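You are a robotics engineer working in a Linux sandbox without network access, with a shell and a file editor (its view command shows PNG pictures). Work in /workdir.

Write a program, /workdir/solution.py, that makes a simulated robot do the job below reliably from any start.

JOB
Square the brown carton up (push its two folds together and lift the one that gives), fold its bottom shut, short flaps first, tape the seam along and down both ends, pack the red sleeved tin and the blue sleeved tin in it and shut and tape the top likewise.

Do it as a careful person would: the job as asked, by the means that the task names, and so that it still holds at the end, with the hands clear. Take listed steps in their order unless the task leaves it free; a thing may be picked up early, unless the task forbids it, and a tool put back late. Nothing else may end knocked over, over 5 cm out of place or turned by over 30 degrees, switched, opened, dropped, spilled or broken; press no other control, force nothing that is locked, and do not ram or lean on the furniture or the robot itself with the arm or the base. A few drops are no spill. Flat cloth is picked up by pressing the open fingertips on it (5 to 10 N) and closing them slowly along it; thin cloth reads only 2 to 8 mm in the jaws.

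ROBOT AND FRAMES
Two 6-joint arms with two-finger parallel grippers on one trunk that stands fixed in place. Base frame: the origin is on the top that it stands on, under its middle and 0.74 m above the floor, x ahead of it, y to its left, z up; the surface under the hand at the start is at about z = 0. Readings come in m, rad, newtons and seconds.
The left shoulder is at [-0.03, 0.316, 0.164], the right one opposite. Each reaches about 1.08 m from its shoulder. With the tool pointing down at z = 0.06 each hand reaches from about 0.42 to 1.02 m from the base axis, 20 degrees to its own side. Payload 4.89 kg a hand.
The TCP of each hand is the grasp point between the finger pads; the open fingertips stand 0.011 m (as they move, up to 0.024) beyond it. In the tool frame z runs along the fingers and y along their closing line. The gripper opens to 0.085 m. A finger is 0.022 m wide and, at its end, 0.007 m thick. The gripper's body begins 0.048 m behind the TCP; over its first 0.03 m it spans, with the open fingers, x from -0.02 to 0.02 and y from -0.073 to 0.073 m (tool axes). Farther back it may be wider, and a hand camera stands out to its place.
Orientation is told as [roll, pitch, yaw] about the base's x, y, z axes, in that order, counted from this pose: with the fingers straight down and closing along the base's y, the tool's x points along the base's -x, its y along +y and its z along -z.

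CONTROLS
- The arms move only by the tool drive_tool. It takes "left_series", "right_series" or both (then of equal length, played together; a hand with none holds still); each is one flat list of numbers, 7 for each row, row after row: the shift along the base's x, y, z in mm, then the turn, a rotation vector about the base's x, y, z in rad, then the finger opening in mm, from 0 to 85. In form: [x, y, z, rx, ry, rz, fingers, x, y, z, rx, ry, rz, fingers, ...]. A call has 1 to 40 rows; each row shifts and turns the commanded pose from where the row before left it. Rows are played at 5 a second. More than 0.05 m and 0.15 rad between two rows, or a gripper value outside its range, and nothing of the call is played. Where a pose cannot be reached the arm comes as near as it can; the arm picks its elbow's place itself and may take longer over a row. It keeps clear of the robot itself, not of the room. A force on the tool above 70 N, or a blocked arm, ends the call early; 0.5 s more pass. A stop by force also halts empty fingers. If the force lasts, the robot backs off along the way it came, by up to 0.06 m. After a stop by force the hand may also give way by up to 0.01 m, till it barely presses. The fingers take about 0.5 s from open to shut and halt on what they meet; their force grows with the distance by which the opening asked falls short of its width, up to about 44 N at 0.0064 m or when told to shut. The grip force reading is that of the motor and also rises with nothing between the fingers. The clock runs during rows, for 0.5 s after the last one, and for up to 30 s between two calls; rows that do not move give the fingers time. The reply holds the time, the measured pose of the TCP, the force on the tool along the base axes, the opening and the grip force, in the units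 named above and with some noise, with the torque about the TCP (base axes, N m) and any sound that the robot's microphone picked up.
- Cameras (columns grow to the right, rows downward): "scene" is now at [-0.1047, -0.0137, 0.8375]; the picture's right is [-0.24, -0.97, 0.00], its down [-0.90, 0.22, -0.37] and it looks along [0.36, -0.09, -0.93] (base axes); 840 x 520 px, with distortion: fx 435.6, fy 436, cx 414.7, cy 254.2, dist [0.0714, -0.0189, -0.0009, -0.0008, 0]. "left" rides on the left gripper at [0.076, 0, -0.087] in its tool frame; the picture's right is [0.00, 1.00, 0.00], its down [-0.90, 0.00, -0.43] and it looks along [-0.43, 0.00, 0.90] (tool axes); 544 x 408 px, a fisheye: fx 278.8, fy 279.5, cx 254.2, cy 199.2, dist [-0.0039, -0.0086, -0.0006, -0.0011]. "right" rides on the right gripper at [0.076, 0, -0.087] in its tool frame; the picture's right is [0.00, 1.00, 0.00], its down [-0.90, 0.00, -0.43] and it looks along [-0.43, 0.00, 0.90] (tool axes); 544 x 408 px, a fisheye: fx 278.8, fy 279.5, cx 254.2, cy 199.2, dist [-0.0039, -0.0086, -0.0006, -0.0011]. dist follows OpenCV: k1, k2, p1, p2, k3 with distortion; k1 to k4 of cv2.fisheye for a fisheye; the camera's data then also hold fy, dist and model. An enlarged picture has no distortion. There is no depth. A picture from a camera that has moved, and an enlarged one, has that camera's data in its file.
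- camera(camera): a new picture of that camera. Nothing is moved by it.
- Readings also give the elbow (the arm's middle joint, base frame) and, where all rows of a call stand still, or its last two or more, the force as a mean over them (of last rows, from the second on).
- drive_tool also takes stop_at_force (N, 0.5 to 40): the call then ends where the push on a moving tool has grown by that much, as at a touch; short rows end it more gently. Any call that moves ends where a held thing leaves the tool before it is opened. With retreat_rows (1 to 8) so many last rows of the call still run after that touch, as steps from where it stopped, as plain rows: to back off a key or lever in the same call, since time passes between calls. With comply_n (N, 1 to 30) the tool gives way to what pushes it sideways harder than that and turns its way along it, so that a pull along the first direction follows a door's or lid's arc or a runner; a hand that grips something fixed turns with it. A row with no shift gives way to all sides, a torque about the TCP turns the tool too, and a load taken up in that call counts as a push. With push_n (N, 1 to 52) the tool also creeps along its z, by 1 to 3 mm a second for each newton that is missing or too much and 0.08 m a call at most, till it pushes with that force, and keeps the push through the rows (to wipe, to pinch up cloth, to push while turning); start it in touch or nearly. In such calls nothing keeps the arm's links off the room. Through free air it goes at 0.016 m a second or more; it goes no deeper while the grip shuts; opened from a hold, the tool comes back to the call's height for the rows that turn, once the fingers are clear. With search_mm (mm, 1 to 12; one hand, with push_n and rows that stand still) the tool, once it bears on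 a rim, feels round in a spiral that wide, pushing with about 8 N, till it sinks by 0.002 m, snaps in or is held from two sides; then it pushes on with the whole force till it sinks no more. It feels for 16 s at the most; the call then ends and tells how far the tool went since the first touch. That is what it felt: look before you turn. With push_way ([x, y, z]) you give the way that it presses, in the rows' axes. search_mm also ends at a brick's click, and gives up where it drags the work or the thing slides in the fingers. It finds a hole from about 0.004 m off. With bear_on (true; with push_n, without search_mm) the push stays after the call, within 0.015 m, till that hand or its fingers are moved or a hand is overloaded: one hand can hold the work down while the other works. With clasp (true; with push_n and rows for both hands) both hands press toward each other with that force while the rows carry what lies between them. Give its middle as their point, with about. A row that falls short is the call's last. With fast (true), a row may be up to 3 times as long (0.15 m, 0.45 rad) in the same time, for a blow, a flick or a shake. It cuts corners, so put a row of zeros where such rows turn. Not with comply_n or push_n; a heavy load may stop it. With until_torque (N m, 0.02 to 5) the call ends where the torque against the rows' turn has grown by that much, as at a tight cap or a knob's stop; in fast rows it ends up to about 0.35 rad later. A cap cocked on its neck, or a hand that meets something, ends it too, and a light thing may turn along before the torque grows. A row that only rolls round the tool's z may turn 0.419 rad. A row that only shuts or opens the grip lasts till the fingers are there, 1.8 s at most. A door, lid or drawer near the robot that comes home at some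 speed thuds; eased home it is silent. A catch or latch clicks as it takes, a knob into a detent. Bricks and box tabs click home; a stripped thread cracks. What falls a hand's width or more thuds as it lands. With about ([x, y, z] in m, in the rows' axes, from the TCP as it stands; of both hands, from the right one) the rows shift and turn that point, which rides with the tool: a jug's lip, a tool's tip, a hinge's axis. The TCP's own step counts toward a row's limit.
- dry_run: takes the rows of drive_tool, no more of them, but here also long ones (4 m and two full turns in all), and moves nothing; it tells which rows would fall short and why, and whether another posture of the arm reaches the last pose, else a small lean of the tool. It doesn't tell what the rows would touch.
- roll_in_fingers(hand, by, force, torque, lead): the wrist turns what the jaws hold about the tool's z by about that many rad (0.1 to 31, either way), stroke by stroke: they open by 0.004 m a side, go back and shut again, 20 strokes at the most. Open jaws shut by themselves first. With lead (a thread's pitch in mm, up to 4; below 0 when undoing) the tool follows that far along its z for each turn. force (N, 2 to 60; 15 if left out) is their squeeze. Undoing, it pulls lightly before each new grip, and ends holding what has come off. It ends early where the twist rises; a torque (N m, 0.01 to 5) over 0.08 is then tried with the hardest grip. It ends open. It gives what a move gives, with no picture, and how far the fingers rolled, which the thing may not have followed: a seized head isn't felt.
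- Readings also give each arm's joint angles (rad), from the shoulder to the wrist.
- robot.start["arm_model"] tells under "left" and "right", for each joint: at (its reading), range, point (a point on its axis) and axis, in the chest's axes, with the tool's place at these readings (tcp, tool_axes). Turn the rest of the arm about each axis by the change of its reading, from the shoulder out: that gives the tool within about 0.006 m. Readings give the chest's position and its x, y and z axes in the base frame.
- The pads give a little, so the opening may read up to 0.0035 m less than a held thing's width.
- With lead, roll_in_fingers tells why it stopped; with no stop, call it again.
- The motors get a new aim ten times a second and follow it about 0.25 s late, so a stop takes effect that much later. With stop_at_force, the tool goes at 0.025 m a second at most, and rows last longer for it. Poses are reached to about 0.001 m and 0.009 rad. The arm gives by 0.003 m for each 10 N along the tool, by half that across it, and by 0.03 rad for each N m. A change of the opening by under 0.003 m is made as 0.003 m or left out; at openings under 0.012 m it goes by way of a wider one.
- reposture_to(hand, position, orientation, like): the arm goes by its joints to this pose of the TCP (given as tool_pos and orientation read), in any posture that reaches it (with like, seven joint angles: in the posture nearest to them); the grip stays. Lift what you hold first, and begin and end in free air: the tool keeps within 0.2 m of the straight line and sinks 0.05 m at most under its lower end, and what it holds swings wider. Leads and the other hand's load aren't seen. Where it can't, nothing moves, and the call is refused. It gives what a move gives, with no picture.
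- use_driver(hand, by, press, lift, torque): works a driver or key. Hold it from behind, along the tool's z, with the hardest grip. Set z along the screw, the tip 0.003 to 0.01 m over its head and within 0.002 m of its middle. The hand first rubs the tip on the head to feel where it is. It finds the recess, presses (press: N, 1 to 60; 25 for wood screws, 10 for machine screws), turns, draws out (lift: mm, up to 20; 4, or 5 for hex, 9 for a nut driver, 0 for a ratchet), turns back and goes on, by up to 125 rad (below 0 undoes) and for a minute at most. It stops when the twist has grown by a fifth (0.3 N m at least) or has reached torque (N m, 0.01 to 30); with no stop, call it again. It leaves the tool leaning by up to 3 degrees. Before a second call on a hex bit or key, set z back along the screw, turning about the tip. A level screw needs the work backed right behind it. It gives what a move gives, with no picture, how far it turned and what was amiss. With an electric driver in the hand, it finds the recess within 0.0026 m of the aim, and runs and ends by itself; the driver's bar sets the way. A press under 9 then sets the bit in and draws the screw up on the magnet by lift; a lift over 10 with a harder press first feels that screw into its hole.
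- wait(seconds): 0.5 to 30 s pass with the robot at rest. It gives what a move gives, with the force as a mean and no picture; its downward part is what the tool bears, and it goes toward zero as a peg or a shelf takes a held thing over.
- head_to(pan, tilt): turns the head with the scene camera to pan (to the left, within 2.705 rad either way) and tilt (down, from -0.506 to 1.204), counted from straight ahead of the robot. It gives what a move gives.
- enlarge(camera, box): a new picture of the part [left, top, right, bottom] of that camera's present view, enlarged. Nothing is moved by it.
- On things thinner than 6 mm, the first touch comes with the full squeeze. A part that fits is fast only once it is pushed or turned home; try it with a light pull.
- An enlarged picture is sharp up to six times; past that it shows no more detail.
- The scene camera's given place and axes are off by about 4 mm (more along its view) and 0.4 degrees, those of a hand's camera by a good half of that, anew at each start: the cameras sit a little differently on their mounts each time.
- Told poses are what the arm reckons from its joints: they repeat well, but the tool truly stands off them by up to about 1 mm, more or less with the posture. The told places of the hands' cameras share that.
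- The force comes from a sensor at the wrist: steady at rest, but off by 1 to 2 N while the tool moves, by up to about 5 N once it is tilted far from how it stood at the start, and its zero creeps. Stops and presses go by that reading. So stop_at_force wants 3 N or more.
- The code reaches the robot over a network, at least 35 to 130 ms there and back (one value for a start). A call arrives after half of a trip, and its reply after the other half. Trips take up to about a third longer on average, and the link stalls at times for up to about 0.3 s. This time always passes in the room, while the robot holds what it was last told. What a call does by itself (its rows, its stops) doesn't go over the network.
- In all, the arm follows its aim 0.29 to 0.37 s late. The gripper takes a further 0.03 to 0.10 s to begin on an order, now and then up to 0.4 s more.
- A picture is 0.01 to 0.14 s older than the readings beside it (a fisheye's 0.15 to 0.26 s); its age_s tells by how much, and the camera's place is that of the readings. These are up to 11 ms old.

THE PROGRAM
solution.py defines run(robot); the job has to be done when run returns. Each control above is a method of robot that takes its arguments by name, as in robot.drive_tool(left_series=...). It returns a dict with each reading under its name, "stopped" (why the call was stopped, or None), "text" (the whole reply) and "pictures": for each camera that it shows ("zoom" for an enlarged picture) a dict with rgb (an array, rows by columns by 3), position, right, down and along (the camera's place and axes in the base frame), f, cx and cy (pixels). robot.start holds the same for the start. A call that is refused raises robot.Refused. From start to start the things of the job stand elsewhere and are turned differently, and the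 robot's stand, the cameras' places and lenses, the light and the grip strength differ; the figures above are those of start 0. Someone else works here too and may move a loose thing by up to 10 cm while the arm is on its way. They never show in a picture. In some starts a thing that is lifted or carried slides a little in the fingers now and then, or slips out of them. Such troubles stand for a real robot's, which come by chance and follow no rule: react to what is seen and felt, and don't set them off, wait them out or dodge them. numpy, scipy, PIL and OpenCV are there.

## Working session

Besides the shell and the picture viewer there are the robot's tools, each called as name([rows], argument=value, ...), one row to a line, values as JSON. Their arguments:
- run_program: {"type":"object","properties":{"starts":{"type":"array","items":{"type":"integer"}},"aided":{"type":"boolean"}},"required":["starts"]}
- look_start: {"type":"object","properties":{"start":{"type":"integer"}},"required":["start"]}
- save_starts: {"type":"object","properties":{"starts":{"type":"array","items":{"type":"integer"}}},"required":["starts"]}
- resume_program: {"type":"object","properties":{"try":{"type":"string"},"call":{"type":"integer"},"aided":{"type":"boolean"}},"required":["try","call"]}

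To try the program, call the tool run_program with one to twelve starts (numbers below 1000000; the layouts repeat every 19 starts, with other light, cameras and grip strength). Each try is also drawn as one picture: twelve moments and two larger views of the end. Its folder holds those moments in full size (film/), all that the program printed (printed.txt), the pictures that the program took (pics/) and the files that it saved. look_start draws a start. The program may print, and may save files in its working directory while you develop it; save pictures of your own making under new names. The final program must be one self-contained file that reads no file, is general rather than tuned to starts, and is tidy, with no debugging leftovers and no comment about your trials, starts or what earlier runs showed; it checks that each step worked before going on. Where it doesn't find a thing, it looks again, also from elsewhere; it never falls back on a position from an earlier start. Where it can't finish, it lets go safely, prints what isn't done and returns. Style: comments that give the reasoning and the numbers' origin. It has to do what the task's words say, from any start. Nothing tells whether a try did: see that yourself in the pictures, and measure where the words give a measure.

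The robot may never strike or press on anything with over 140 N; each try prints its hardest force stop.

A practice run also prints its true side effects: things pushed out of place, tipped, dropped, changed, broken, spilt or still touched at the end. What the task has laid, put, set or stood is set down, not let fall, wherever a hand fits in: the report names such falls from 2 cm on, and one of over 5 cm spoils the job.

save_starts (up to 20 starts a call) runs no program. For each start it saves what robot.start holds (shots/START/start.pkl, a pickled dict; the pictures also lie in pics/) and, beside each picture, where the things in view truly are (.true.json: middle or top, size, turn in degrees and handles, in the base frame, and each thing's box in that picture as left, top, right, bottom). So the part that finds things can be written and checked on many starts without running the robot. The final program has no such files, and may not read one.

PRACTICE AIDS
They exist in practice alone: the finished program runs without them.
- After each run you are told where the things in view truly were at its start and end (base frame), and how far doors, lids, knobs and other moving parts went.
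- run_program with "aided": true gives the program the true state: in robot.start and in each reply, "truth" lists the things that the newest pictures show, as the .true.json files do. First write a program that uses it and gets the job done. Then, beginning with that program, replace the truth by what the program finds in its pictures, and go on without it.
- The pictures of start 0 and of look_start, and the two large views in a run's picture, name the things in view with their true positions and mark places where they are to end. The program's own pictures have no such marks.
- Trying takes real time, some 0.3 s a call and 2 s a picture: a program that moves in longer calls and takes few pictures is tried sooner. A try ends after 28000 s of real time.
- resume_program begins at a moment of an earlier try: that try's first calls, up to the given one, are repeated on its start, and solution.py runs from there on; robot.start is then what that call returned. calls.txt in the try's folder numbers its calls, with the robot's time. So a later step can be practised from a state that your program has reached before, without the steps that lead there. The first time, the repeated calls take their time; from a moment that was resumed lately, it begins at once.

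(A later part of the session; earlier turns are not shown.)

```bash
cd /workdir; python - <<'E'
s=open('src/d_see.py').read()
s=s.replace('''    """A camera's picture. The balls `hiding` mask the robot's own parts; `correction` turns the camera's told axes."""

    def __init__(self, data, hiding, correction=np.eye(3)):
        self.position = np.array(data["position"])
        self.rotation = correction @ np.column_stack([data["right"], data["down"], data["along"]])
''','''    """A camera's picture. The balls `hiding` mask the robot's own parts; `mount` is the camera's true pose in its told one."""

    def __init__(self, data, hiding, mount=np.eye(4)):
        camera = pose(data["position"], np.column_stack([data["right"], data["down"], data["along"]])) @ mount
        self.position, self.rotation = camera[:3, 3], camera[:3, :3]
''')
a=s.index('        def best_of(shifts, turns):'); b=s.index('    def search(self')
s=s[:a]+'''        finest = max(0.0015, 1.6 * norm(frame[:3, 3] - picture.position) / picture.focal[0])   # some pixels wide

        def best_of(shifts, turns, probe):
            steps = np.array(list(product(shifts, shifts, turns)))
            frames = shifted(frame, steps)
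            scores = self.score(picture, frames, probe) - 1e-4 * norm(steps / (np.abs(steps).max(0) + 1e-9))
            return frames[scores.argmax()], scores.max(), not steps[scores.argmax()].any()

        frame = best_of(sweep(-reach[0], reach[0], width), sweep(-reach[1], reach[1], np.degrees(width / size)), width)[0]
        for probe in np.geomspace(width, finest / 4, 6):
            for _ in range(6):
                steps = np.array([-0.4, 0, 0.4]) * probe
                frame, score, stays = best_of(steps, np.degrees(steps / size) * self.turns, max(probe, finest))
                if stays:
                    break
        return frame, score

'''+s[b:]
s=s.replace('''        size = max(norm(points[..., :2]).max() for _, (points, _) in self.groups)

''','''        size = max(norm(points[..., :2]).max() for _, (points, _) in self.groups)
''').replace(" * self.turns","")
a=s.index('    def calibrate(self, place):')
s=s[:a].rstrip()+'\n\n\n'
s=s.replace('''        self.correction = np.eye(3)   # of the scene camera's axes at the first pan
''','''        self.mount = np.eye(4)   # the scene camera's true pose in its told one
''').replace("self.correction if self.pan == HEAD_PANS[0] else np.eye(3))","self.mount)")
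s=s.replace('''    def close_up(self, middle, radius):
''','''    def calibrate(self):
        """Correct the scene camera by the blue caps on the arms' bases; untold, it is off by 1 cm on the table."""
        picture, (points, outward) = self.look(), circle(0 * Z, 1, 16)
        outline = Outline((any_step, (points * CAP_RADII, outward)))
        caps = [outline.refine(picture, pose(cap), 0.004, (0.024, 0)) for cap in CAPS]
        if min(score for _, score in caps) > FOUND:
            true, shown = ((np.array(points) - picture.position) @ picture.rotation for points in (CAPS, [cap[:3, 3] for cap, _ in caps]))
            # The least turn and shift, weighed by their told spreads, that bring both caps within half a millimetre.
            error = least_squares(lambda error: [*np.cross(unit(Rotation.from_rotvec(error[:3]).apply(shown)), true - error[3:]).ravel() / 0.0005,
                                                 *error / [0.007, 0.007, 0.007, 0.004, 0.004, 0.008]], np.zeros(6)).x
            self.mount = pose(error[3:], Rotation.from_rotvec(error[:3]).as_matrix())

    def close_up(self, middle, radius):
''')
s=s.replace('''FOUND = 0.42 ''','''# The caps' outlines from the head, with the arms folded back, measured at a height of 0.22 m.
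CAPS, CAP_RADII = np.array([[0.0574, 0.4147, 0.22], [0.0574, -0.4167, 0.22]]), np.array([0.059, 0.0535, 0])
FOUND = 0.42 ''')
s=s.replace('''        places, pictures = self.find_things(list(OUTLINES), {})
''','''        self.calibrate()
        places, pictures = self.find_things(list(OUTLINES), {})
''')
open('src/d_see.py','w').write(s)
s=open('src/a_geo.py').read()
s=s.replace("from scipy.spatial.transform","from scipy.optimize import least_squares\nfrom scipy.spatial.transform")
open('src/a_geo.py','w').write(s)
s=open('src/e_job.py').read()
s=s.replace('''                return self.set_place("carton", self.eyes.calibrate(self.places["carton"]))
''','''                return
''')
open('src/e_job.py','w').write(s)
s=open('dev/spy.py').read()
s=s.replace("eyes.correction","eyes.mount")
s='\n'.join(l for l in s.split('\n') if "'calibrate'" not in l)
open('dev/spy.py','w').write(s)
E
cat > dev/surv.py <<'E'
# run the real survey offline on saved pictures -> /workdir/dev/surv/K.pkl
import sys; sys.path.insert(0,'/workdir/dev')
from see import *
import os,kmock
os.makedirs('/workdir/dev/surv',exist_ok=True)
def survey(r):
    k=int(r.split('start')[-1])%19; rob=kmock.Rob(k); rob.step=''; D=xlib.loadpic(sorted(glob.glob(r+'/pics/00[56]_scene.png'))[0])
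    rob.head_to=lambda **kw: None; rob.camera=lambda camera: {'pictures':{'scene':D}}
    job=S.Job(rob); job.survey(); return k,job
if __name__=='__main__':
  for r in sorted(glob.glob('/workdir/runs/035*'))+sorted(glob.glob('/workdir/runs/038*')):
    if int(r.split('start')[-1])%19==2 or (sys.argv[1:] and str(int(r.split('start')[-1])%19) not in sys.argv[1:]): continue
    t0=time.time(); k,job=survey(r); th=lay.layout(k)[2]; o=''
    for n,tn,d in(('red tin','red sleeved tin',90),('blue tin','blue sleeved tin',90),('carton','brown carton',0),('gun','red tape gun',0)):
        e=S.table_place(job.places[n])-np.array(th[tn])-[0,0,d]; o+=' | %s (%.1f %.1f %.1f)'%(n,e[0]*1000,e[1]*1000,S.wrapped(e[2],180 if d else 360))
    print(k,'%.1fs'%(time.time()-t0),o,len(job.cell.blocks['bench']),flush=True)
    pickle.dump((job.places,job.cell.blocks['bench'],job.cell.clutter),open('/workdir/dev/surv/%d.pkl'%k,'wb'))
E
python - <<'E'
s=open('/workdir/dev/kmock.py').read()
s=s.replace("    rob=Rob(k); clutter,tall,th=true_map(k)\n","    rob=Rob(k); places,bench,clutter=pickle.load(open('/workdir/dev/surv/%d.pkl'%k,'rb')); tall={'bench':bench}\n")
a=s.index("            f=lambda n,d=0"); b=s.index("        def loose_thing")
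s=s[:a]+"            return places\n"+s[b:]
open('/workdir/dev/kmock.py','w').write(s)
E
OMP_NUM_THREADS=1 python dev/surv.py; cat dev/draw.py dev/maps.py
```

```text
0 3.9s  | red tin (8.0 -0.6 -1.9) | blue tin (7.0 -0.7 -0.5) | carton (5.2 0.1 1.3) | gun (10.7 -1.2 -1.7) 3
1 5.0s  | red tin (2.9 -1.1 -2.8) | blue tin (1.0 -2.4 0.7) | carton (1.2 -0.5 -0.4) | gun (3.0 -3.0 -0.9) 3
3 3.6s  | red tin (11.3 3.9 1.3) | blue tin (11.5 4.8 0.6) | carton (14.8 5.0 -0.1) | gun (17.4 5.7 -0.9) 3
4 4.8s  | red tin (-4.6 1.4 -0.5) | blue tin (-2.9 -0.2 -0.9) | carton (-4.1 1.0 -0.6) | gun (-1.1 -0.4 0.2) 3
5 4.4s  | red tin (2.3 0.6 0.3) | blue tin (1.7 0.4 -0.2) | carton (3.8 0.3 -0.5) | gun (7.3 -2.3 -0.9) 3
6 3.5s  | red tin (-5.0 8.4 0.1) | blue tin (-3.5 9.6 1.0) | carton (-18.4 1.8 1.3) | gun (-1.9 11.6 0.4) 3
10 3.2s  | red tin (4.2 11.2 0.6) | blue tin (5.6 10.6 0.4) | carton (2.0 12.1 0.3) | gun (27.2 23.7 -11.2) 3
11 3.3s  | red tin (-1.8 5.6 0.4) | blue tin (0.8 8.3 1.6) | carton (-0.2 6.5 -0.6) | gun (2.3 3.1 -0.9) 3
12 3.1s  | red tin (-5.6 1.4 -0.2) | blue tin (-6.4 1.7 1.2) | carton (-3.0 3.2 -0.8) | gun (34.9 -51.3 -1.8) 3
13 3.4s  | red tin (-1.0 0.0 0.1) | blue tin (1.5 1.5 0.8) | carton (4.9 -1.5 0.5) | gun (9.7 -5.4 -1.7) 3
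14 3.2s  | red tin (1.8 9.1 -4.7) | blue tin (0.0 6.6 -0.3) | carton (-3.5 6.6 1.5) | gun (2.6 9.5 -2.2) 3
15 3.3s  | red tin (6.7 0.7 -0.0) | blue tin (5.4 -0.4 -0.5) | carton (6.7 2.5 -0.3) | gun (37.5 -38.8 6.5) 3
16 3.5s  | red tin (0.6 1.8 0.3) | blue tin (-0.4 3.0 0.1) | carton (-0.2 5.4 1.2) | gun (45.3 -16.5 29.0) 3
17 4.8s  | red tin (3.0 9.2 -0.2) | blue tin (4.8 8.6 -0.8) | carton (2.7 10.3 -0.4) | gun (4.2 14.7 -1.6) 3
18 4.3s  | red tin (-3.5 6.6 0.3) | blue tin (-2.0 5.0 -0.3) | carton (-3.5 7.5 -0.7) | gun (-4.7 6.8 -0.8) 3
7 5.2s  | red tin (3.9 -1.7 -0.5) | blue tin (8.2 -0.4 -0.9) | carton (8.3 -1.8 0.1) | gun (6.2 -3.5 -0.9) 3
8 3.5s  | red tin (3.3 -6.6 -1.5) | blue tin (3.4 -6.6 0.2) | carton (4.8 -7.1 -0.2) | gun (-11.2 -12.3 21.7) 3
9 3.7s  | red tin (-0.0 -3.0 -1.2) | blue tin (-1.0 -3.0 0.5) | carton (1.3 -1.1 -0.2) | gun (41.7 -10.4 -4.7) 3
# top-down drawing of a job's beliefs
import cv2, numpy as np
def draw(S,job,extra=(),s=0.0025):
    c=job.cell; xs=np.arange(0.75,-0.15,-s); ys=np.arange(0.6,-0.95,-s)
    XX,YY=np.meshgrid(xs,ys,indexing='ij'); P=np.stack([XX,YY,0*XX+0.004,0*XX],-1)
    r=c.room_at(P,skip=list(c.blocks)); im=np.full(XX.shape+(3,),255,np.uint8); im[r<=0]=(150,150,150)
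    def px(p): return np.stack([(0.6-p[...,1])/s,(0.75-p[...,0])/s],-1).astype(np.int32)
    def blk(f,h,col,w=1):
        pts=S.apply(f,np.array([[a,b,c_] for a in(-1,1) for b in(-1,1) for c_ in(-1,1)])*h); cv2.polylines(im,[cv2.convexHull(px(pts))],True,col,w)
    for n,bs in c.blocks.items():
        for f,h in bs: blk(f,h,(0,0,220) if 'red' in n else (220,0,0) if 'blue' in n else (0,0,0),2)
    for f,h,col in extra: blk(f,np.array(h),col)
    for p in((0,0,0),(0.06,0.42,0),(0.06,-0.42,0)): cv2.circle(im,tuple(map(int,px(np.array(p,float)))),int(0.06/s),(90,90,90),1)
    return im
import sys,json,cv2,numpy as np
ims=[]; S=330
for k in map(int,sys.argv[1:]):
    im=np.full((int(0.95*S),int(1.6*S),3),255,np.uint8)
    px=lambda p:(int((0.55-p[1])*S),int((0.75-p[0])*S))
    def rect(c,sx,sy,yaw,col,th=-1):
        a=np.radians(yaw);u=np.array([np.cos(a),np.sin(a)]);v=np.array([-u[1],u[0]])
        P=np.array([px(np.array(c[:2])+i*u*sx/2+j*v*sy/2) for i,j in((1,1),(1,-1),(-1,-1),(-1,1))])
        cv2.fillPoly(im,[P],col) if th<0 else cv2.polylines(im,[P],True,col,th)
    for y in np.arange(-1,0.6,0.1): cv2.line(im,px((0.75,y)),px((-0.2,y)),(230,230,230) if abs(y)>0.01 else (150,150,150))
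    for x in np.arange(-0.2,0.8,0.1): cv2.line(im,px((x,0.6)),px((x,-1.1)),(230,230,230) if abs(x)>0.01 else (150,150,150))
    for c in('scene','left','right'):
        for t in json.load(open(f'/workdir/shots/{k}/pics/000_{c}.true.json'))['things']:
            n=t['name']
            if n=='brown carton':
                a=np.radians(t['yaw']); rect(np.array(t['centre'][:2])+0.075*np.array([np.cos(a),np.sin(a)]),0.35,0.25,t['yaw'],(90,140,190))
            elif 'carton' not in n and 'size' in t and 'centre' in t:
                col={'red sleeved tin':(0,0,255),'blue sleeved tin':(255,0,0),'red tape gun':(0,140,255),'leaflet':(0,160,0)}.get(n,(120,120,120)); rect(t['centre'],*t['size'][:2],t['yaw'],col,1 if n=='leaflet' else -1)
    for p,r in(((0.06,0.42),0.075),((0.06,-0.42),0.075),((0,0),0.06)): cv2.circle(im,px(p),int(r*S),(0,0,0),2)
    cv2.putText(im,str(k),(5,im.shape[0]-8),0,0.8,(0,0,0),2); ims.append(cv2.copyMakeBorder(im,1,1,1,1,0))
while len(ims)%3: ims.append(ims[0]*0)
cv2.imwrite('/workdir/v/a.png',np.vstack([np.hstack(ims[i:i+3]) for i in range(0,len(ims),3)]))
```

```bash
cd /workdir; python - <<'E'
s=open('src/d_see.py').read()
a=s.index('    def look(self, pan'); b=s.index('    def calibrate(self)')
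s=s[:a]+'''    def scene_data(self, pan=HEAD_PANS[0]):
        """The scene camera's picture, with both arms folded back."""
        self.cell.fold_back(*self.cell.arms)
        if pan != self.pan:
            self.robot.head_to(pan=pan, tilt=HEAD_TILT)
            self.pan = pan
        return self.robot.camera(camera="scene")["pictures"]["scene"]

    def scene_picture(self, data):
        return Picture(data, np.vstack([POST_BALLS, *[arm.balls() + [0, 0, 0, 0.012] for arm in self.cell.arms]]), self.mount)

    def look(self, pan=HEAD_PANS[0]):
        return self.scene_picture(self.scene_data(pan))

'''+s[b:]
s=s.replace("picture, (points, outward) = self.look(), circle","picture, (points, outward) = Picture(self.scene_data(), NO_LOAD), circle")
open('src/d_see.py','w').write(s)
E
OMP_NUM_THREADS=1 python dev/surv.py; W=330 dev/kall.sh
```

```text
0 3.4s  | red tin (-0.3 -0.7 -0.6) | blue tin (-0.6 -0.7 -0.5) | carton (-2.9 0.1 1.3) | gun (2.4 -2.2 -1.3) 3
1 3.6s  | red tin (0.6 0.8 -1.2) | blue tin (-0.5 -0.4 0.5) | carton (-3.6 1.3 0.4) | gun (2.1 -1.6 -0.1) 3
3 3.6s  | red tin (-1.0 -0.0 1.1) | blue tin (-1.4 -0.3 -0.5) | carton (1.4 0.2 -0.5) | gun (1.6 -1.0 -0.9) 3
4 3.4s  | red tin (-1.5 -1.0 -0.2) | blue tin (-1.0 -2.4 -1.2) | carton (-1.1 0.6 -1.0) | gun (1.1 0.1 0.3) 3
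5 3.7s  | red tin (1.7 -0.3 -0.4) | blue tin (1.0 -1.8 -0.4) | carton (2.4 0.6 -0.9) | gun (3.5 -1.2 -1.1) 3
6 4.9s  | red tin (-2.2 -1.1 0.1) | blue tin (0.0 0.0 1.0) | carton (-15.2 -8.6 1.4) | gun (1.8 -2.0 0.8) 3
10 5.0s  | red tin (-0.4 1.0 0.7) | blue tin (-0.1 0.6 0.0) | carton (-1.9 1.4 0.6) | gun (27.2 11.2 -11.0) 3
11 5.0s  | red tin (-0.2 -0.8 0.3) | blue tin (1.5 1.4 1.6) | carton (1.8 0.2 -0.6) | gun (3.9 -2.5 -1.5) 3
12 5.2s  | red tin (-0.3 -0.3 -0.8) | blue tin (-0.6 -1.2 0.6) | carton (1.2 0.3 -0.8) | gun (40.3 -58.9 0.4) 3
13 4.4s  | red tin (-2.0 -0.8 -0.5) | blue tin (-0.4 -1.1 0.7) | carton (2.7 0.0 -0.1) | gun (2.9 -1.8 -1.5) 3
14 3.8s  | red tin (-0.3 0.3 -0.6) | blue tin (-0.4 -1.0 -0.3) | carton (-3.5 -1.6 1.5) | gun (3.6 -1.3 -2.4) 3
15 4.1s  | red tin (0.9 -0.6 0.2) | blue tin (-0.3 -1.1 -0.7) | carton (1.5 0.0 -0.2) | gun (33.7 -40.0 5.2) 3
16 4.8s  | red tin (0.4 -0.0 0.5) | blue tin (-0.1 0.4 -0.3) | carton (2.2 0.7 -0.1) | gun (40.5 -21.0 29.5) 3
17 4.7s  | red tin (0.2 0.4 -0.4) | blue tin (2.8 -0.5 0.1) | carton (-2.8 0.4 0.1) | gun (2.8 1.4 -1.3) 3
18 4.5s  | red tin (-3.5 -0.5 0.7) | blue tin (-3.1 -0.4 0.7) | carton (-2.2 1.1 -0.5) | gun (-0.6 0.2 -0.5) 3
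7 4.8s  | red tin (0.3 -1.8 -0.5) | blue tin (1.6 -0.6 -1.2) | carton (3.7 -0.5 -0.0) | gun (2.2 1.0 -0.7) 3
8 4.3s  | red tin (0.9 -0.3 -1.8) | blue tin (-0.2 -0.7 0.7) | carton (-2.0 -0.4 1.1) | gun (-12.5 -2.3 20.6) 3
9 4.5s  | red tin (-0.4 -1.4 -0.9) | blue tin (-1.7 -0.3 0.6) | carton (-2.6 1.8 0.5) | gun (42.6 -6.2 -4.5) 3
0 OK sim 632 s 218 calls cpu 26  W[0.3,-0.02,45.0] S[0.26,-0.14,-80.0,0] gun[0.38,-0.52,-90.0] b25 tins[[0.47,0.12,90.0],[0.06,0.13,135.0]] 
1 OK sim 631 s 216 calls cpu 25  W[0.29,-0.0,45.0] S[0.3,0.14,-100.0,0.08] gun[0.34,-0.32,-135.0] b33 tins[[0.09,0.19,90.0],[0.45,0.31,0.0]] [('turn the box over', ['roll', 'play'], (-0.003, 'links-table', 'left')), ('turn the box over', ['roll', 'play'], (-0.003, 'links-table', 'left')), ('pack the red tin', ['pack', 'pick'], (
3 OK sim 640 s 216 calls cpu 34  W[0.29,-0.0,45.0] S[0.28,-0.04,-70.0,0] gun[0.36,-0.44,-120.0] b33 tins[[0.17,0.14,0.0],[0.44,0.1,135.0]] 
4 FAIL plan: Trouble('no room to tape the box') [('choose_sites', 1034), ('taping_site', 792), ('best', 727)] sim 7 s 3 calls cpu 8  
5 OK sim 644 s 217 calls cpu 32  W[0.32,-0.06,35.0] S[0.29,-0.18,-90.0,0] gun[0.34,-0.48,-120.0] b25 tins[[0.14,0.0,45.0],[0.5,0.01,135.0]] 
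6 FAIL plan: Trouble('no room to tape the box') [('choose_sites', 1034), ('taping_site', 792), ('best', 727)] sim 7 s 3 calls cpu 2  
7 FAIL plan: Trouble('no room to tape the box') [('choose_sites', 1034), ('taping_site', 792), ('best', 727)] sim 6 s 3 calls cpu 8  
8 OK sim 649 s 219 calls cpu 30  W[0.32,-0.06,35.0] S[0.25,-0.16,-70.0,0] gun[0.36,-0.38,-135.0] b25 tins[[0.11,0.09,90.0],[0.5,0.01,135.0]] 
9 OK sim 650 s 217 calls cpu 43  W[0.29,-0.0,45.0] S[0.3,-0.02,-90.0,0] gun[0.42,-0.46,-105.0] b33 tins[[0.15,0.15,45.0],[0.41,0.18,0.0]] 
10 OK sim 626 s 207 calls cpu 33  W[0.29,-0.0,45.0] S[0.33,0.08,-100.0,0.08] gun[0.4,-0.36,-120.0] b33 tins[[0.17,0.21,-90.0],[0.4,0.3,30.0]] 
11 OK sim 635 s 217 calls cpu 29  W[0.32,-0.06,35.0] S[0.26,-0.18,-70.0,0] gun[0.38,-0.48,-120.0] b25 tins[[0.14,0.0,45.0],[0.5,0.01,135.0]] 
12 FAIL plan: Trouble('no room to tape the box') [('choose_sites', 1034), ('taping_site', 792), ('best', 727)] sim 6 s 3 calls cpu 14  
13 OK sim 626 s 217 calls cpu 40  W[0.3,-0.02,45.0] S[0.23,-0.06,-80.0,0.08] gun[0.32,-0.54,-90.0] b25 tins[[0.05,0.13,135.0],[0.48,0.11,90.0]] [('square the carton', ['square'], (-0.002, 'w1-base', 'right')), ('square the carton', ['square'], (-0.003, 'w1-base', 'right')), ('square the carton', ['square'], (-0.003, 'w1-base', '
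14 FAIL turn the box over: Trouble('the arms have no room to roll the box') [('turn_over', 1119), ('rolling', 874)] sim 363 s 129 calls cpu 36  W[0.3,-0.02,45.0] S[0.23,-0.1,-80.0,0.04] gun[0.38,-0.52,-75.0] b25 tins[[0.05,0.13,135.0],[0.48,0.11,90.0]] [('square the carton', ['square'], (-0.003, 'w1-base', 'right')), ('square th
15 OK sim 645 s 216 calls cpu 41  W[0.29,-0.0,45.0] S[0.23,-0.06,-70.0,0] gun[0.36,-0.54,-120.0] b33 tins[[0.14,0.12,0.0],[0.43,0.11,135.0]] 
16 OK sim 639 s 216 calls cpu 41  W[0.29,-0.0,45.0] S[0.29,-0.04,-80.0,0] gun[0.38,-0.46,-105.0] b33 tins[[0.17,0.14,0.0],[0.43,0.13,135.0]] 
17 OK sim 640 s 216 calls cpu 35  W[0.29,-0.0,45.0] S[0.23,-0.06,-70.0,0] gun[0.32,-0.52,-120.0] b33 tins[[0.14,0.12,0.0],[0.44,0.1,135.0]] [('turn the box over', ['roll', 'play'], (-0.001, 'w2-shoulder', 'right')), ('turn the box over', ['roll', 'play'], (-0.005, 'w2-shoulder', 'right')), ('turn the box over', ['roll', 'play'],
18 FAIL turn the box over: Trouble('the arms have no room to roll the box') [('turn_over', 1119), ('rolling', 874)] sim 377 s 129 calls cpu 36  W[0.3,-0.0,45.0] S[0.21,-0.04,-70.0,0.04] gun[0.34,-0.48,-105.0] b18 tins[[0.1,0.14,0.0],[0.51,-0.01,45.0]] [('turn the box over', ['roll', 'play'], (-0.001, 'camera-shoulder', 'left'))]
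```

```bash
cd /workdir; python dev/build.py dev; cat > dev/l.sh <<'E'
#!/bin/bash
# l.sh [run-glob] [from-step] [to-step]: print log
cd /workdir; R=$(ls -d runs/${1:-*}* | tail -1); [ "$1" = last ] && R=$(ls -d runs/* | tail -1)
awk -v a=${2:-0} -v b=${3:-99} '/^STEP/{s=$2} s>=a && s<=b' $R/log.txt | grep -v -E "${X:-fold_back|camera scene|enlarge|travel:}" | cut -c1-${W:-210}
E
chmod +x dev/l.sh
```

```text
(no output)
```

run_program(starts=[16], aided=true)

```text
start 16: the program ran to its end; ended at 146 s after 69 calls; force stops 0; side effects: none; picture: runs/039_start16/film.png
truly, at the start (base frame, m): brown carton middle [0.25, -0.112, 0.002], turned -103.0 degrees; red sleeved tin middle [0.162, 0.115, 0.021], turned -26.0 degrees; brown carton inside top [0.207, -0.102, 0.079], turned -103.0 degrees; blue sleeved tin middle [0.388, 0.12, 0.021], turned 171.0 degrees; round pie tin middle [0.62, 0.28, 0.023], turned -90.0 degrees; round pie tin middle [0.615, 0.155, 0.023], turned -90.0 degrees; leaflet middle [0.593, -0.146, 0.133], turned -92.0 degrees; end handle middle [0.425, 0.257, 0.009], turned -90.0 degrees; end handle middle [0.425, 0.332, 0.009], turned -90.0 degrees; tack pin middle [0.324, 0.3, 0.025], turned -90.0 degrees; thumb nut middle [0.324, 0.245, 0.018], turned -90.0 degrees; tack pin middle [0.324, 0.345, 0.025], turned -90.0 degrees; tack pin middle [0.281, 0.3, 0.025], turned -90.0 degrees; thumb nut middle [0.281, 0.245, 0.018], turned -90.0 degrees; tack pin middle [0.281, 0.345, 0.025], turned -90.0 degrees; tack pin middle [0.238, 0.3, 0.025], turned -90.0 degrees
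truly, at the end (base frame, m): brown carton middle [0.294, -0.045, 0.002], turned -84.0 degrees; red sleeved tin middle [0.157, 0.14, 0.021], turned -90.0 degrees; brown carton inside top [0.25, -0.049, 0.079], turned -84.0 degrees; blue sleeved tin middle [0.432, 0.13, 0.021], turned -135.0 degrees
truly, parts that move: brown carton left top flap turns from 90 (shut) to 0 (open) degrees: 0 at the start, 0 to 0 on the way, 0 at the end; brown carton left bottom flap turns from 90 (shut) to 0 (open) degrees: 0 at the start, 0 to 0 on the way, 0 at the end; brown carton front bottom flap turns from 90 (shut) to 0 (open) degrees: 0 at the start, 0 to 0.1 on the way, 0.1 at the end; brown carton left wall turns from 90 (shut) to 0 (open) degrees: 2 at the start, 2 to 2 on the way, 2 at the end; brown carton front top flap turns from 90 (shut) to 0 (open) degrees: 0 at the start, 0 to 0.1 on the way, 0.1 at the end; brown carton back wall turns from 90 (shut) to 0 (open) degrees: 178 at the start, 178 to 178 on the way, 178 at the end; brown carton back top flap turns from 90 (shut) to 0 (open) degrees: 0 at the start, 0 to 0 on the way, 0 at the end; brown carton back bottom flap turns from 90 (shut) to 0 (open) degrees: 0 at the start, 0 to 0 on the way, 0 at the end
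TROUBLE in 3 slide the carton there : could not slide the carton to a free place [('drag_carton', 1463)]
steps 0@0 1@6 2@6 3@30 real 186
```

```bash
cd /workdir; dev/l.sh 039
```

```text
STEP 0 find the things real 0
1 survey:1382/survey:983 t=2 |l p[557,241,420] F[0.5,0.2,0.0] M[-0.04,0.07,-0.04] w85.2 |r p[614,-292,420] F[0.2,-0.1,-0.6] M[0.01,0.04,-0.01] w85.2
  find gun (290 -491 29.8) 0.56 true -
  find blue tin (387 120 80.3) 0.50 true (388 120 -99.0)
  find red tin (162 115 64.0) 0.58 true (162 115 64.0)
  find carton (252 -111 -103.1) 0.52 true (250 -112 -103.0)
STEP 1 plan real 13
STEP 2 clear a place real 27
8 hand_picture:942/wait:460 t=32 |l p[387,120,124] F[-0.2,0.1,1.7] M[0.0,-0.03,-0.02] w85.2 |r p[291,-385,502] F[0.0,-0.6,0.2] M[0.12,-0.03,-0.01] w85.2
9 loose_thing:998/hand_picture:946 t=32 camera left
  find blue tin (385 121 80.6) 0.49 true (388 120 -99.0)
10 carry:1425/pick:1399 t=34 |l p[385,121,94] F[0.1,1.0,0.7] M[-0.14,-0.01,0.0] w85.2
11 carry:1425/pick:1400 t=37 |l p[385,121,44] F[0.1,0.8,0.9] M[-0.09,0.01,-0.01] w85.2
12 pick:1401/grip:457 t=39 |l p[386,121,44] F[-0.7,1.2,3.9] M[-0.26,-0.06,-0.06] w57.2
13 carry:1425/pick:1405 t=40 |l p[385,121,94] F[0.4,0.1,-0.7] M[0.0,0.03,-0.04] w57.2
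15 carry:1426/put:1415 t=44 |l p[432,130,64] F[0.1,0.3,0.2] M[-0.03,0.02,-0.01] w57.2
16 carry:1426/put:1416 t=46 |l p[432,130,45] F[0.1,0.2,1.8] M[0.04,0.04,-0.03] w57.2
17 put:1417/grip:457 t=47 |l p[432,130,43] F[-0.1,0.2,0.6] M[-0.01,-0.02,-0.03] w73.2
18 carry:1426/put:1420 t=49 |l p[432,130,124] F[-0.4,0.7,0.2] M[-0.09,-0.06,-0.03] w73.2
20 hand_picture:942/wait:460 t=55 |l p[162,115,124] F[0.2,-0.2,0.6] M[0.07,0.03,-0.04] w85.2 |r p[291,-385,502] F[-0.4,-0.5,0.5] M[0.14,-0.04,0.01] w85.2
21 loose_thing:998/hand_picture:946 t=55 camera left
  find red tin (159 117 64.5) 0.54 true (162 115 64.0)
22 carry:1425/pick:1399 t=56 |l p[159,117,94] F[0.7,-0.3,1.6] M[0.07,0.09,-0.02] w85.2
23 carry:1425/pick:1400 t=59 |l p[159,117,43] F[0.5,0.1,1.3] M[-0.02,0.06,-0.04] w85.2
24 pick:1401/grip:457 t=60 |l p[159,117,44] F[0.7,0.4,1.3] M[-0.05,0.05,-0.02] w57.2
25 carry:1425/pick:1405 t=62 |l p[159,117,94] F[0.1,0.0,-0.4] M[0.02,-0.02,-0.04] w57.2
27 carry:1426/put:1415 t=66 |l p[157,140,64] F[-0.1,0.6,0.6] M[-0.07,-0.04,-0.01] w57.2
28 carry:1426/put:1416 t=67 |l p[156,140,44] F[-0.2,0.1,0.3] M[-0.01,-0.05,-0.02] w57.2
29 put:1417/grip:457 t=69 |l p[156,140,44] F[-0.3,0.0,1.2] M[-0.01,-0.07,-0.02] w73.2
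30 carry:1426/put:1420 t=70 |l p[157,141,124] F[0.0,-0.8,0.5] M[0.12,-0.03,-0.02] w73.2
STEP 3 slide the carton there real 94
32 _run_code:88/drag_carton:1456 t=80 |l p[242,-150,24] F[0.6,0.1,1.3] M[0.0,0.08,-0.01] w85.2
33 drag_carton:1457/press:468 t=81 |l p[242,-150,23] F[0.1,1.3,5.6] M[-0.01,0.1,-0.02] w85.2
34 drag_carton:1457/press:468 t=82 |l p[242,-150,23] F[-1.0,3.0,10.9] M[-0.04,0.08,-0.03] w85.6
35 _run_code:88/drag_carton:1459 t=86 |l p[296,-81,23] F[-2.3,-3.0,8.2] M[-0.04,0.07,-0.07] w85.6
36 _run_code:88/drag_carton:1460 t=87 |l p[295,-79,82] F[0.4,-0.4,0.3] M[0.07,0.04,-0.04] w85.2
  carton (293 -46 -86.5) meant (289 -40 -80.0) true (294 -47 -86.0)
41 _run_code:88/drag_carton:1456 t=98 |l p[296,-86,24] F[0.6,-0.5,0.6] M[0.11,0.07,-0.06] w85.2
42 drag_carton:1457/press:468 t=100 |l p[296,-86,23] F[-0.2,0.9,6.1] M[0.1,0.06,-0.05] w85.6
43 drag_carton:1457/press:468 t=101 |l p[296,-86,23] F[-1.0,1.7,8.6] M[0.07,0.04,-0.07] w85.6
44 drag_carton:1457/press:468 t=103 |l p[296,-86,23] F[-1.4,2.3,10.9] M[0.07,0.04,-0.05] w85.6
45 _run_code:88/drag_carton:1459 t=104 |l p[296,-81,23] F[-1.2,-1.0,9.4] M[-0.23,0.21,-0.12] w85.6
46 _run_code:88/drag_carton:1460 t=106 |l p[296,-80,82] F[0.7,0.2,0.1] M[0.01,0.08,-0.03] w85.2
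  carton (294 -45 -85.5) meant (289 -40 -80.0) true (295 -46 -85.0)
51 _run_code:88/drag_carton:1456 t=117 |l p[297,-85,24] F[0.3,0.1,1.6] M[0.03,0.03,-0.01] w85.2
52 drag_carton:1457/press:468 t=118 |l p[297,-85,24] F[-0.1,1.7,7.5] M[-0.05,0.08,-0.04] w85.2
53 drag_carton:1457/press:468 t=120 |l p[297,-85,23] F[-0.4,2.3,9.6] M[-0.07,0.09,-0.04] w85.6
54 _run_code:88/drag_carton:1459 t=121 |l p[296,-81,23] F[-1.1,-2.7,8.2] M[-0.05,0.16,-0.05] w85.6
55 _run_code:88/drag_carton:1460 t=123 |l p[296,-79,82] F[0.3,0.2,0.5] M[-0.03,0.02,-0.03] w85.2
  carton (294 -44 -85.5) meant (289 -40 -80.0) true (295 -45 -85.0)
60 _run_code:88/drag_carton:1456 t=134 |l p[298,-84,25] F[-0.1,-0.2,1.1] M[0.08,-0.01,-0.03] w85.2
61 drag_carton:1457/press:468 t=135 |l p[298,-84,23] F[0.1,0.8,4.5] M[0.09,-0.1,0.03] w85.6
62 drag_carton:1457/press:468 t=137 |l p[298,-84,23] F[-0.8,2.2,7.7] M[0.04,-0.07,0.04] w85.6
63 drag_carton:1457/press:468 t=138 |l p[298,-84,23] F[0.9,2.4,10.1] M[0.04,-0.06,0.06] w85.6
64 _run_code:88/drag_carton:1459 t=140 |l p[297,-81,23] F[0.2,-1.8,8.4] M[-0.05,0.08,-0.14] w85.6
65 _run_code:88/drag_carton:1460 t=141 |l p[297,-79,82] F[-0.3,-0.1,0.3] M[0.07,-0.07,-0.03] w85.2
  carton (289 -44 -83.9) meant (289 -40 -80.0) true (294 -45 -84.0)
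```

```bash
cd /workdir; python - <<'E'
s=open('src/e_job.py').read()
s=s.replace('''        way = [on_table(*place) for a, b in zip(corners, corners[1:]) for place in np.linspace(a, b, 5)]
''','''        last = goal - corners[-2]   # the carton lags behind the soft fingertips by 4 mm and 5 degrees
        corners[-1] = goal + [*0.004 * unit(last[:2] + 1e-9), np.clip(last[2], -5, 5)]
        way = [on_table(*place) for a, b in zip(corners, corners[1:]) for place in np.linspace(a, b, 5)]
''').replace("*[place @ hold for place in way], raised(site @ hold, 0.06)])","*[place @ hold for place in way], raised(way[-1] @ hold, 0.06)])")
s=s.replace('''(apart(self.places["carton"], site) < np.array([0.008, 0.05])).all()''','''(apart(self.places["carton"], site) < np.array([0.01, 0.08])).all()''')
open('src/e_job.py','w').write(s)
s=open('src/d_see.py').read()
s=s.replace('''        self.pan = None

''','''        self.pan = self.overview = None

''')
a=s.index('    def scene_data(self'); b=s.index('    def scene_picture')
s=s[:a]+'''    def clear_view(self, pan=HEAD_PANS[0]):
        self.cell.fold_back(*self.cell.arms)
        if pan != self.pan:
            self.robot.head_to(pan=pan, tilt=HEAD_TILT)
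            self.pan = pan

'''+s[b:]
s=s.replace('''        return self.scene_picture(self.scene_data(pan))
''','''        self.clear_view(pan)
        return self.scene_picture(self.robot.camera(camera="scene")["pictures"]["scene"])
''')
s=s.replace('''        picture, (points, outward) = Picture(self.scene_data(), NO_LOAD), circle(0 * Z, 1, 16)
''','''        self.clear_view()
        picture = self.overview = Picture(self.robot.camera(camera="scene")["pictures"]["scene"], NO_LOAD)
        points, outward = circle(0 * Z, 1, 16)
''')
s=s.replace('''        whole = self.look()
''','''        self.clear_view()
        whole = self.overview
''')
open('src/d_see.py','w').write(s)
s=open('dev/spy.py').read()
s=s.replace("job.eyes.mount,job.eyes.pan,","job.eyes.mount,job.eyes.pan,").replace("if name=='camera': s.new={}","if name in('camera','enlarge'): s.new={}")
s=s.replace("        for a,(a.aim,a.opening,a.load) in zip(job.cell.arms,arms): pass\n","        for a,(a.aim,a.opening,a.load) in zip(job.cell.arms,arms): pass\n        job.eyes.overview=Picture(SPY.camera(camera='scene')['pictures']['scene'],NO_LOAD)\n")
s=s.replace("x.name not in('f',","x.name not in('_run_code','_run_module_as_main','run_path','_run_module_code','f',")
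open('dev/spy.py','w').write(s)
E
python dev/build.py dev 039 3
```

```text
resume 039_start16 call 30
```

resume_program(try="039_start16", call=30, aided=true)

```text
start 16: the program ran to its end; ended at 129 s after 23 calls; force stops 0; side effects: order carton right is still touched; picture: runs/040_start16/film.png
truly, at the start (base frame, m): brown carton middle [0.25, -0.112, 0.002], turned -103.0 degrees; red sleeved tin middle [0.162, 0.115, 0.021], turned -26.0 degrees; brown carton inside top [0.207, -0.102, 0.079], turned -103.0 degrees; blue sleeved tin middle [0.388, 0.12, 0.021], turned 171.0 degrees; round pie tin middle [0.62, 0.28, 0.023], turned -90.0 degrees; round pie tin middle [0.615, 0.155, 0.023], turned -90.0 degrees; leaflet middle [0.593, -0.146, 0.133], turned -92.0 degrees; end handle middle [0.425, 0.257, 0.009], turned -90.0 degrees; end handle middle [0.425, 0.332, 0.009], turned -90.0 degrees; tack pin middle [0.324, 0.3, 0.025], turned -90.0 degrees; thumb nut middle [0.324, 0.245, 0.018], turned -90.0 degrees; tack pin middle [0.324, 0.345, 0.025], turned -90.0 degrees; tack pin middle [0.281, 0.3, 0.025], turned -90.0 degrees; thumb nut middle [0.281, 0.245, 0.018], turned -90.0 degrees; tack pin middle [0.281, 0.345, 0.025], turned -90.0 degrees; tack pin middle [0.238, 0.3, 0.025], turned -90.0 degrees
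truly, at the end (base frame, m): brown carton middle [0.292, -0.037, 0.002], turned -80.0 degrees; red sleeved tin middle [0.157, 0.14, 0.021], turned -90.0 degrees; brown carton inside top [0.249, -0.045, 0.079], turned -80.0 degrees; blue sleeved tin middle [0.432, 0.13, 0.021], turned -135.0 degrees; brown carton right wall middle [0.301, -0.085, 0.059], turned to 134.2 degrees (shut 90.0, open 0.0); brown carton right bottom flap middle [0.217, -0.1, 0.058], turned to -0.0 degrees (shut 90.0, open 0.0); brown carton right top flap middle [0.385, -0.071, 0.058], turned to -0.0 degrees (shut 90.0, open 0.0); brown carton back wall middle [0.274, 0.066, 0.113], turned to 45.8 degrees (shut 90.0, open 0.0); brown carton back bottom flap middle [0.187, 0.051, 0.113], turned to 0.0 degrees (shut 90.0, open 0.0); brown carton back top flap middle [0.362, 0.081, 0.113], turned to 0.0 degrees (shut 90.0, open 0.0); brown carton front bottom flap middle [0.205, -0.052, 0.002], turned to 0.1 degrees (shut 90.0, open 0.0); brown carton front top flap middle [0.38, -0.022, 0.002], turned to 0.1 degrees (shut 90.0, open 0.0); brown carton left wall middle [0.266, 0.114, 0.056], turned to 134.2 degrees (shut 90.0, open 0.0); brown carton left bottom flap middle [0.182, 0.1, 0.056], turned to 0.0 degrees (shut 90.0, open 0.0); brown carton left top flap middle [0.35, 0.129, 0.056], turned to 0.2 degrees (shut 90.0, open 0.0); leaflet middle [0.593, -0.146, 0.133], turned -92.0 degrees
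truly, parts that move: brown carton left top flap turns from 90 (shut) to 0 (open) degrees: 0 at the start, 0 to 0.2 on the way, 0.2 at the end; brown carton left bottom flap turns from 90 (shut) to 0 (open) degrees: 0 at the start, 0 to 0 on the way, 0 at the end; brown carton front bottom flap turns from 90 (shut) to 0 (open) degrees: 0 at the start, 0 to 0.1 on the way, 0.1 at the end; brown carton left wall turns from 90 (shut) to 0 (open) degrees: 2 at the start, 2 to 134.2 on the way, 134.2 at the end; brown carton front top flap turns from 90 (shut) to 0 (open) degrees: 0 at the start, 0 to 0.1 on the way, 0.1 at the end; brown carton back wall turns from 90 (shut) to 0 (open) degrees: 178 at the start, 45.8 to 178 on the way, 45.8 at the end; brown carton back top flap turns from 90 (shut) to 0 (open) degrees: 0 at the start, 0 to 0 on the way, 0 at the end; brown carton back bottom flap turns from 90 (shut) to 0 (open) degrees: 0 at the start, 0 to 0 on the way, 0 at the end
TROUBLE in 4 square the carton : a move was stopped (stopped in row 18 (right hand): the held thing left the tool; the commanded pose is now the measured one) [('square', 1497), ('drive', 453)]
steps 3@31 4@40 real 63
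```

```bash
cd /workdir; dev/l.sh 040
```

```text
STEP 3 slide the carton there real 0
33 drag_carton:1460 t=80 |l p[243,-151,24] F[0.4,-0.3,0.9] M[0.06,0.03,-0.02] w85.2
34 drag_carton:1461/press:468 t=81 |l p[243,-151,23] F[0.5,0.7,4.6] M[0.05,0.16,-0.03] w85.2
35 drag_carton:1461/press:468 t=83 |l p[243,-151,23] F[0.0,1.9,7.9] M[0.04,0.2,-0.03] w85.6
36 drag_carton:1461/press:468 t=84 |l p[243,-151,23] F[-0.3,2.6,10.5] M[0.02,0.23,-0.04] w85.6
37 drag_carton:1463 t=87 |l p[302,-77,23] F[-2.9,-3.1,10.1] M[-0.09,0.11,-0.09] w85.6
38 drag_carton:1464 t=89 |l p[301,-75,82] F[0.3,0.1,0.5] M[0.0,0.03,-0.04] w85.2
  carton (292 -42 -80.2) meant (289 -40 -80.0) true (293 -43 -80.0)
STEP 4 square the carton real 22
43 square:1483 t=105 |l p[270,82,23] F[0.2,0.5,0.8] M[-0.04,0.01,0.0] w50.0 |r p[340,-316,29] F[0.1,0.0,0.7] M[-0.05,0.02,0.04] w50.0
44 square:1484 t=107 |l p[273,70,23] F[-1.1,6.9,0.9] M[0.04,-0.04,0.01] w50.4 |r p[337,-304,29] F[1.0,-6.6,-0.4] M[-0.05,0.02,0.09] w50.4
45 square:1485 t=109 |r p[338,-302,50] F[1.4,-9.6,0.0] M[-0.17,0.04,0.1] w50.4
46 square:1486 t=114 |r p[325,-230,153] F[0.1,-3.5,1.9] M[0.0,0.0,0.04] w50.4
47 square:1487 t=115 |l p[273,70,23] F[-0.7,2.7,-1.2] M[0.04,-0.09,0.0] w50.4 |r p[325,-230,153] F[0.5,-2.8,1.2] M[-0.03,0.0,0.04] w50.4
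48 square:1490 t=118 |l p[271,79,24] F[-1.2,2.1,0.0] M[0.02,-0.18,0.01] w50.0 |r p[312,-157,172] F[0.8,-1.8,2.8] M[-0.01,0.08,0.03] w50.4
49 square:1491 t=119 |r p[313,-158,171] F[-1.5,-2.4,12.8] M[0.1,0.23,0.05] w51.2
50 square:1492 t=120 |l p[267,105,65] F[-0.7,1.1,-0.6] M[-0.14,-0.11,0.01] w50.0
52 square:1497 t=129 |r p[294,-53,128] F[-0.1,-0.7,1.3] M[0.0,0.03,0.05] w50.4 STOP stopped in row 18 (right hand): the held thing left the tool; the commanded pose is now th
```

```bash
cd /workdir; python - <<'E'
s=open('src/b_arm.py').read()
s=s.replace('''            if reply["stopped"]:
                raise Trouble(f"a move was stopped ({reply['stopped']})")
''','''            if "left the tool" in str(reply["stopped"]) and not any(len(arm.load) for arm in paths):
                # Card that both fingers only pushed on can count as held; that is no reason to stop.
                row = first + int(re.search(r"row (\\d+)", reply["stopped"])[1])
                return self.drive({arm: poses[row:] for arm, poses in rows.items()}, step, swing, guard, settle)
            if reply["stopped"]:
                raise Trouble(f"a move was stopped ({reply['stopped']})")
''')
open('src/b_arm.py','w').write(s)
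s=open('src/a_geo.py').read()
s=s.replace("from contextlib","import re\nfrom contextlib")
open('src/a_geo.py','w').write(s)
E
python dev/build.py dev 040 4; head -5 runs/040_start16/calls.txt | cut -c1-100; sed -n 36,44p runs/040_start16/calls.txt | cut -c1-100
```

```text
resume 040_start16 call 40
1 1.7 s drive_tool
2 4.2 s drive_tool
3 6.9 s drive_tool
4 8.0 s head_to
5 8.1 s camera
36 84.1 s drive_tool
37 87.3 s drive_tool
38 88.8 s drive_tool
39 93.1 s drive_tool
40 93.2 s enlarge
41 97.4 s drive_tool
42 101.7 s drive_tool
43 104.6 s drive_tool
44 106.8 s drive_tool
```

resume_program(try="040_start16", call=40, aided=true)

```text
start 16: the program crashed; ended at 144 s after 17 calls; force stops 0; side effects: none; picture: runs/041_start16/film.png
truly, at the start (base frame, m): brown carton middle [0.25, -0.112, 0.002], turned -103.0 degrees; red sleeved tin middle [0.162, 0.115, 0.021], turned -26.0 degrees; brown carton inside top [0.207, -0.102, 0.079], turned -103.0 degrees; blue sleeved tin middle [0.388, 0.12, 0.021], turned 171.0 degrees; round pie tin middle [0.62, 0.28, 0.023], turned -90.0 degrees; round pie tin middle [0.615, 0.155, 0.023], turned -90.0 degrees; leaflet middle [0.593, -0.146, 0.133], turned -92.0 degrees; end handle middle [0.425, 0.257, 0.009], turned -90.0 degrees; end handle middle [0.425, 0.332, 0.009], turned -90.0 degrees; tack pin middle [0.324, 0.3, 0.025], turned -90.0 degrees; thumb nut middle [0.324, 0.245, 0.018], turned -90.0 degrees; tack pin middle [0.324, 0.345, 0.025], turned -90.0 degrees; tack pin middle [0.281, 0.3, 0.025], turned -90.0 degrees; thumb nut middle [0.281, 0.245, 0.018], turned -90.0 degrees; tack pin middle [0.281, 0.345, 0.025], turned -90.0 degrees; tack pin middle [0.238, 0.3, 0.025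], turned -90.0 degrees
truly, at the end (base frame, m): brown carton middle [0.292, -0.038, 0.002], turned -80.0 degrees; red sleeved tin middle [0.157, 0.14, 0.021], turned -90.0 degrees; blue sleeved tin middle [0.432, 0.13, 0.021], turned -135.0 degrees
truly, parts that move: brown carton left bottom flap turns from 90 (shut) to 0 (open) degrees: 0 at the start, 0 to 0 on the way, 0 at the end; brown carton front bottom flap turns from 90 (shut) to 0 (open) degrees: 0 at the start, 0 to 0.1 on the way, 0.1 at the end; brown carton left wall turns from 90 (shut) to 0 (open) degrees: 2 at the start, 2 to 135 on the way, 89.7 at the end; brown carton front top flap turns from 90 (shut) to 0 (open) degrees: 0 at the start, 0 to 0.1 on the way, 0.1 at the end; brown carton left top flap turns from 90 (shut) to 0 (open) degrees: 0 at the start, 0 to 0.2 on the way, 0.1 at the end; brown carton back wall turns from 90 (shut) to 0 (open) degrees: 178 at the start, 45 to 178 on the way, 90.3 at the end; brown carton back top flap turns from 90 (shut) to 0 (open) degrees: 0 at the start, 0 to 0 on the way, 0 at the end; brown carton back bottom flap turns from 90 (shut) to 0 (open) degrees: 0 at the start, 0 to 0 on the way, 0 at the end
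Traceback (most recent call last):
  File "solution.py", line 1757, in run
    _pickle.dump((k,SPY.n,_state(job)),open('state%02d.pkl'%k,'wb')); SPY.step=what
    ~~~~~~~~~~~~^^^^^^^^^^^^^^^^^^^^^^^^^^^^^^^^^^^^^^^^^^^^^^^^^^^^
_pickle.PicklingError: Can't pickle <class '<run_path>.Box'>: import of module '<run_path>' failed
```

```bash
cd /workdir; dev/l.sh 041 | tail -n +9
```

```text
51 square:1497 t=120 |l p[266,105,65] F[-0.1,0.7,-0.3] M[-0.1,-0.03,-0.04] w50.0
53 square:1502 t=128 |r p[294,-53,129] F[0.5,-2.1,3.1] M[0.04,0.08,0.03] w49.2
54 square:1503/wait:465 t=134 |l p[290,384,502] F[0.8,-0.2,0.8] M[0.03,0.08,0.12] w50.0 |r p[294,-53,128] F[0.6,-1.1,2.8] M[-0.02,0.08,0.04] w49.2
55 square:1504 t=139 |r p[320,-203,209] F[0.0,0.2,-0.4] M[-0.06,0.01,0.03] w49.2
  flaps  [('brown carton', [[0.292, -0.038, 0.002], -80.0, 0]), ('red sleeved tin', [[0.157, 0.14, 0.021], -90.0, 0]), ('brown carton inside', [[0.248, -0.046, 0.079], -80.0]), ('blue sleeved tin', [[0.432, 0.1
  box [ 0.292 -0.038  0.079] thought [ 0.2921 -0.0425  0.079 ] turned 0.2
```

```bash
cd /workdir; python - <<'E'
s=open('dev/spy.py').read()
s=s.replace("return {k:v for k,v in job.__dict__.items() if","return {k:(('Box',v.frame,v.shut) if isinstance(v,Box) else v) for k,v in job.__dict__.items() if")
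s=s.replace("job.__dict__.update(d)\n","job.__dict__.update(d)\n        if isinstance(job.box,tuple): job.box=Box(*job.box[1:])\n")
open('dev/spy.py','w').write(s)
E
python dev/build.py dev 040 4
```

```text
resume 040_start16 call 40
```

resume_program(try="040_start16", call=40, aided=true)

```text
start 16: the program ran to its end; ended at 289 s after 75 calls; force stops 0; side effects: order carton is still touched; order carton left bottom is still touched; order carton right bottom is still touched; order carton front bottom is still touched; picture: runs/042_start16/film.png
truly, at the start (base frame, m): brown carton middle [0.25, -0.112, 0.002], turned -103.0 degrees; red sleeved tin middle [0.162, 0.115, 0.021], turned -26.0 degrees; brown carton inside top [0.207, -0.102, 0.079], turned -103.0 degrees; blue sleeved tin middle [0.388, 0.12, 0.021], turned 171.0 degrees; round pie tin middle [0.62, 0.28, 0.023], turned -90.0 degrees; round pie tin middle [0.615, 0.155, 0.023], turned -90.0 degrees; leaflet middle [0.593, -0.146, 0.133], turned -92.0 degrees; end handle middle [0.425, 0.257, 0.009], turned -90.0 degrees; end handle middle [0.425, 0.332, 0.009], turned -90.0 degrees; tack pin middle [0.324, 0.3, 0.025], turned -90.0 degrees; thumb nut middle [0.324, 0.245, 0.018], turned -90.0 degrees; tack pin middle [0.324, 0.345, 0.025], turned -90.0 degrees; tack pin middle [0.281, 0.3, 0.025], turned -90.0 degrees; thumb nut middle [0.281, 0.245, 0.018], turned -90.0 degrees; tack pin middle [0.281, 0.345, 0.025], turned -90.0 degrees; tack pin middle [0.238, 0.3, 0.025], turned -90.0 degrees
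truly, at the end (base frame, m): brown carton middle [0.283, 0.001, 0.127], turned -134.0 degrees; red sleeved tin middle [0.157, 0.14, 0.021], turned -90.0 degrees; brown carton inside top [0.338, -0.052, 0.171], turned -134.0 degrees; blue sleeved tin middle [0.432, 0.13, 0.021], turned -135.0 degrees; brown carton front bottom flap middle [0.284, 0.001, 0.215], turned to 1.5 degrees (shut 90.0, open 0.0); brown carton left bottom flap middle [0.379, -0.007, 0.172], turned to 92.4 degrees (shut 90.0, open 0.0); brown carton right bottom flap middle [0.293, -0.101, 0.172], turned to 92.5 degrees (shut 90.0, open 0.0); brown carton left wall middle [0.407, 0.019, 0.126], turned to 87.4 degrees (shut 90.0, open 0.0); brown carton back bottom flap middle [0.389, -0.11, 0.215], turned to 0.1 degrees (shut 90.0, open 0.0); brown carton right wall middle [0.265, -0.128, 0.126], turned to 87.4 degrees (shut 90.0, open 0.0); brown carton back wall middle [0.389, -0.11, 0.126], turned to 92.6 degrees (shut 90.0, open 0.0); brown carton front top flap middle [0.282, 0.002, 0.038], turned to -1.4 degrees (shut 90.0, open 0.0); brown carton left top flap middle [0.407, 0.019, 0.042], turned to 0.2 degrees (shut 90.0, open 0.0); brown carton right top flap middle [0.265, -0.127, 0.042], turned to -0.0 degrees (shut 90.0, open 0.0); brown carton back top flap middle [0.387, -0.108, 0.038], turned to 3.9 degrees (shut 90.0, open 0.0); thumb nut middle [0.281, 0.245, 0.018], turned -90.0 degrees
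truly, parts that move: brown carton left wall turns from 90 (shut) to 0 (open) degrees: 2 at the start, 2 to 134.1 on the way, 87.4 at the end; brown carton left bottom flap turns from 90 (shut) to 0 (open) degrees: 0 at the start, 0 to 118.8 on the way, 92.4 at the end; brown carton left top flap turns from 90 (shut) to 0 (open) degrees: 0.2 at the start, 0.2 to 0.2 on the way, 0.2 at the end; brown carton front bottom flap turns from 90 (shut) to 0 (open) degrees: 0.1 at the start, -0.3 to 4.1 on the way, 1.5 at the end; brown carton front top flap turns from 90 (shut) to 0 (open) degrees: 0.1 at the start, -1.7 to 0.2 on the way, -1.4 at the end; brown carton back wall turns from 90 (shut) to 0 (open) degrees: 178 at the start, 45.9 to 178 on the way, 92.6 at the end; brown carton right bottom flap turns from 90 (shut) to 0 (open) degrees: -0 at the start, -0 to 115.7 on the way, 92.5 at the end; brown carton back bottom flap turns from 90 (shut) to 0 (open) degrees: 0 at the start, -0.4 to 0.1 on the way, 0.1 at the end
TROUBLE in 9 long flaps : the left hand found nothing to press on [('fold_long_flaps', 1571), ('press', 474)]
steps 4@41 5@58 6@69 7@78 8@92 9@99 real 149
```

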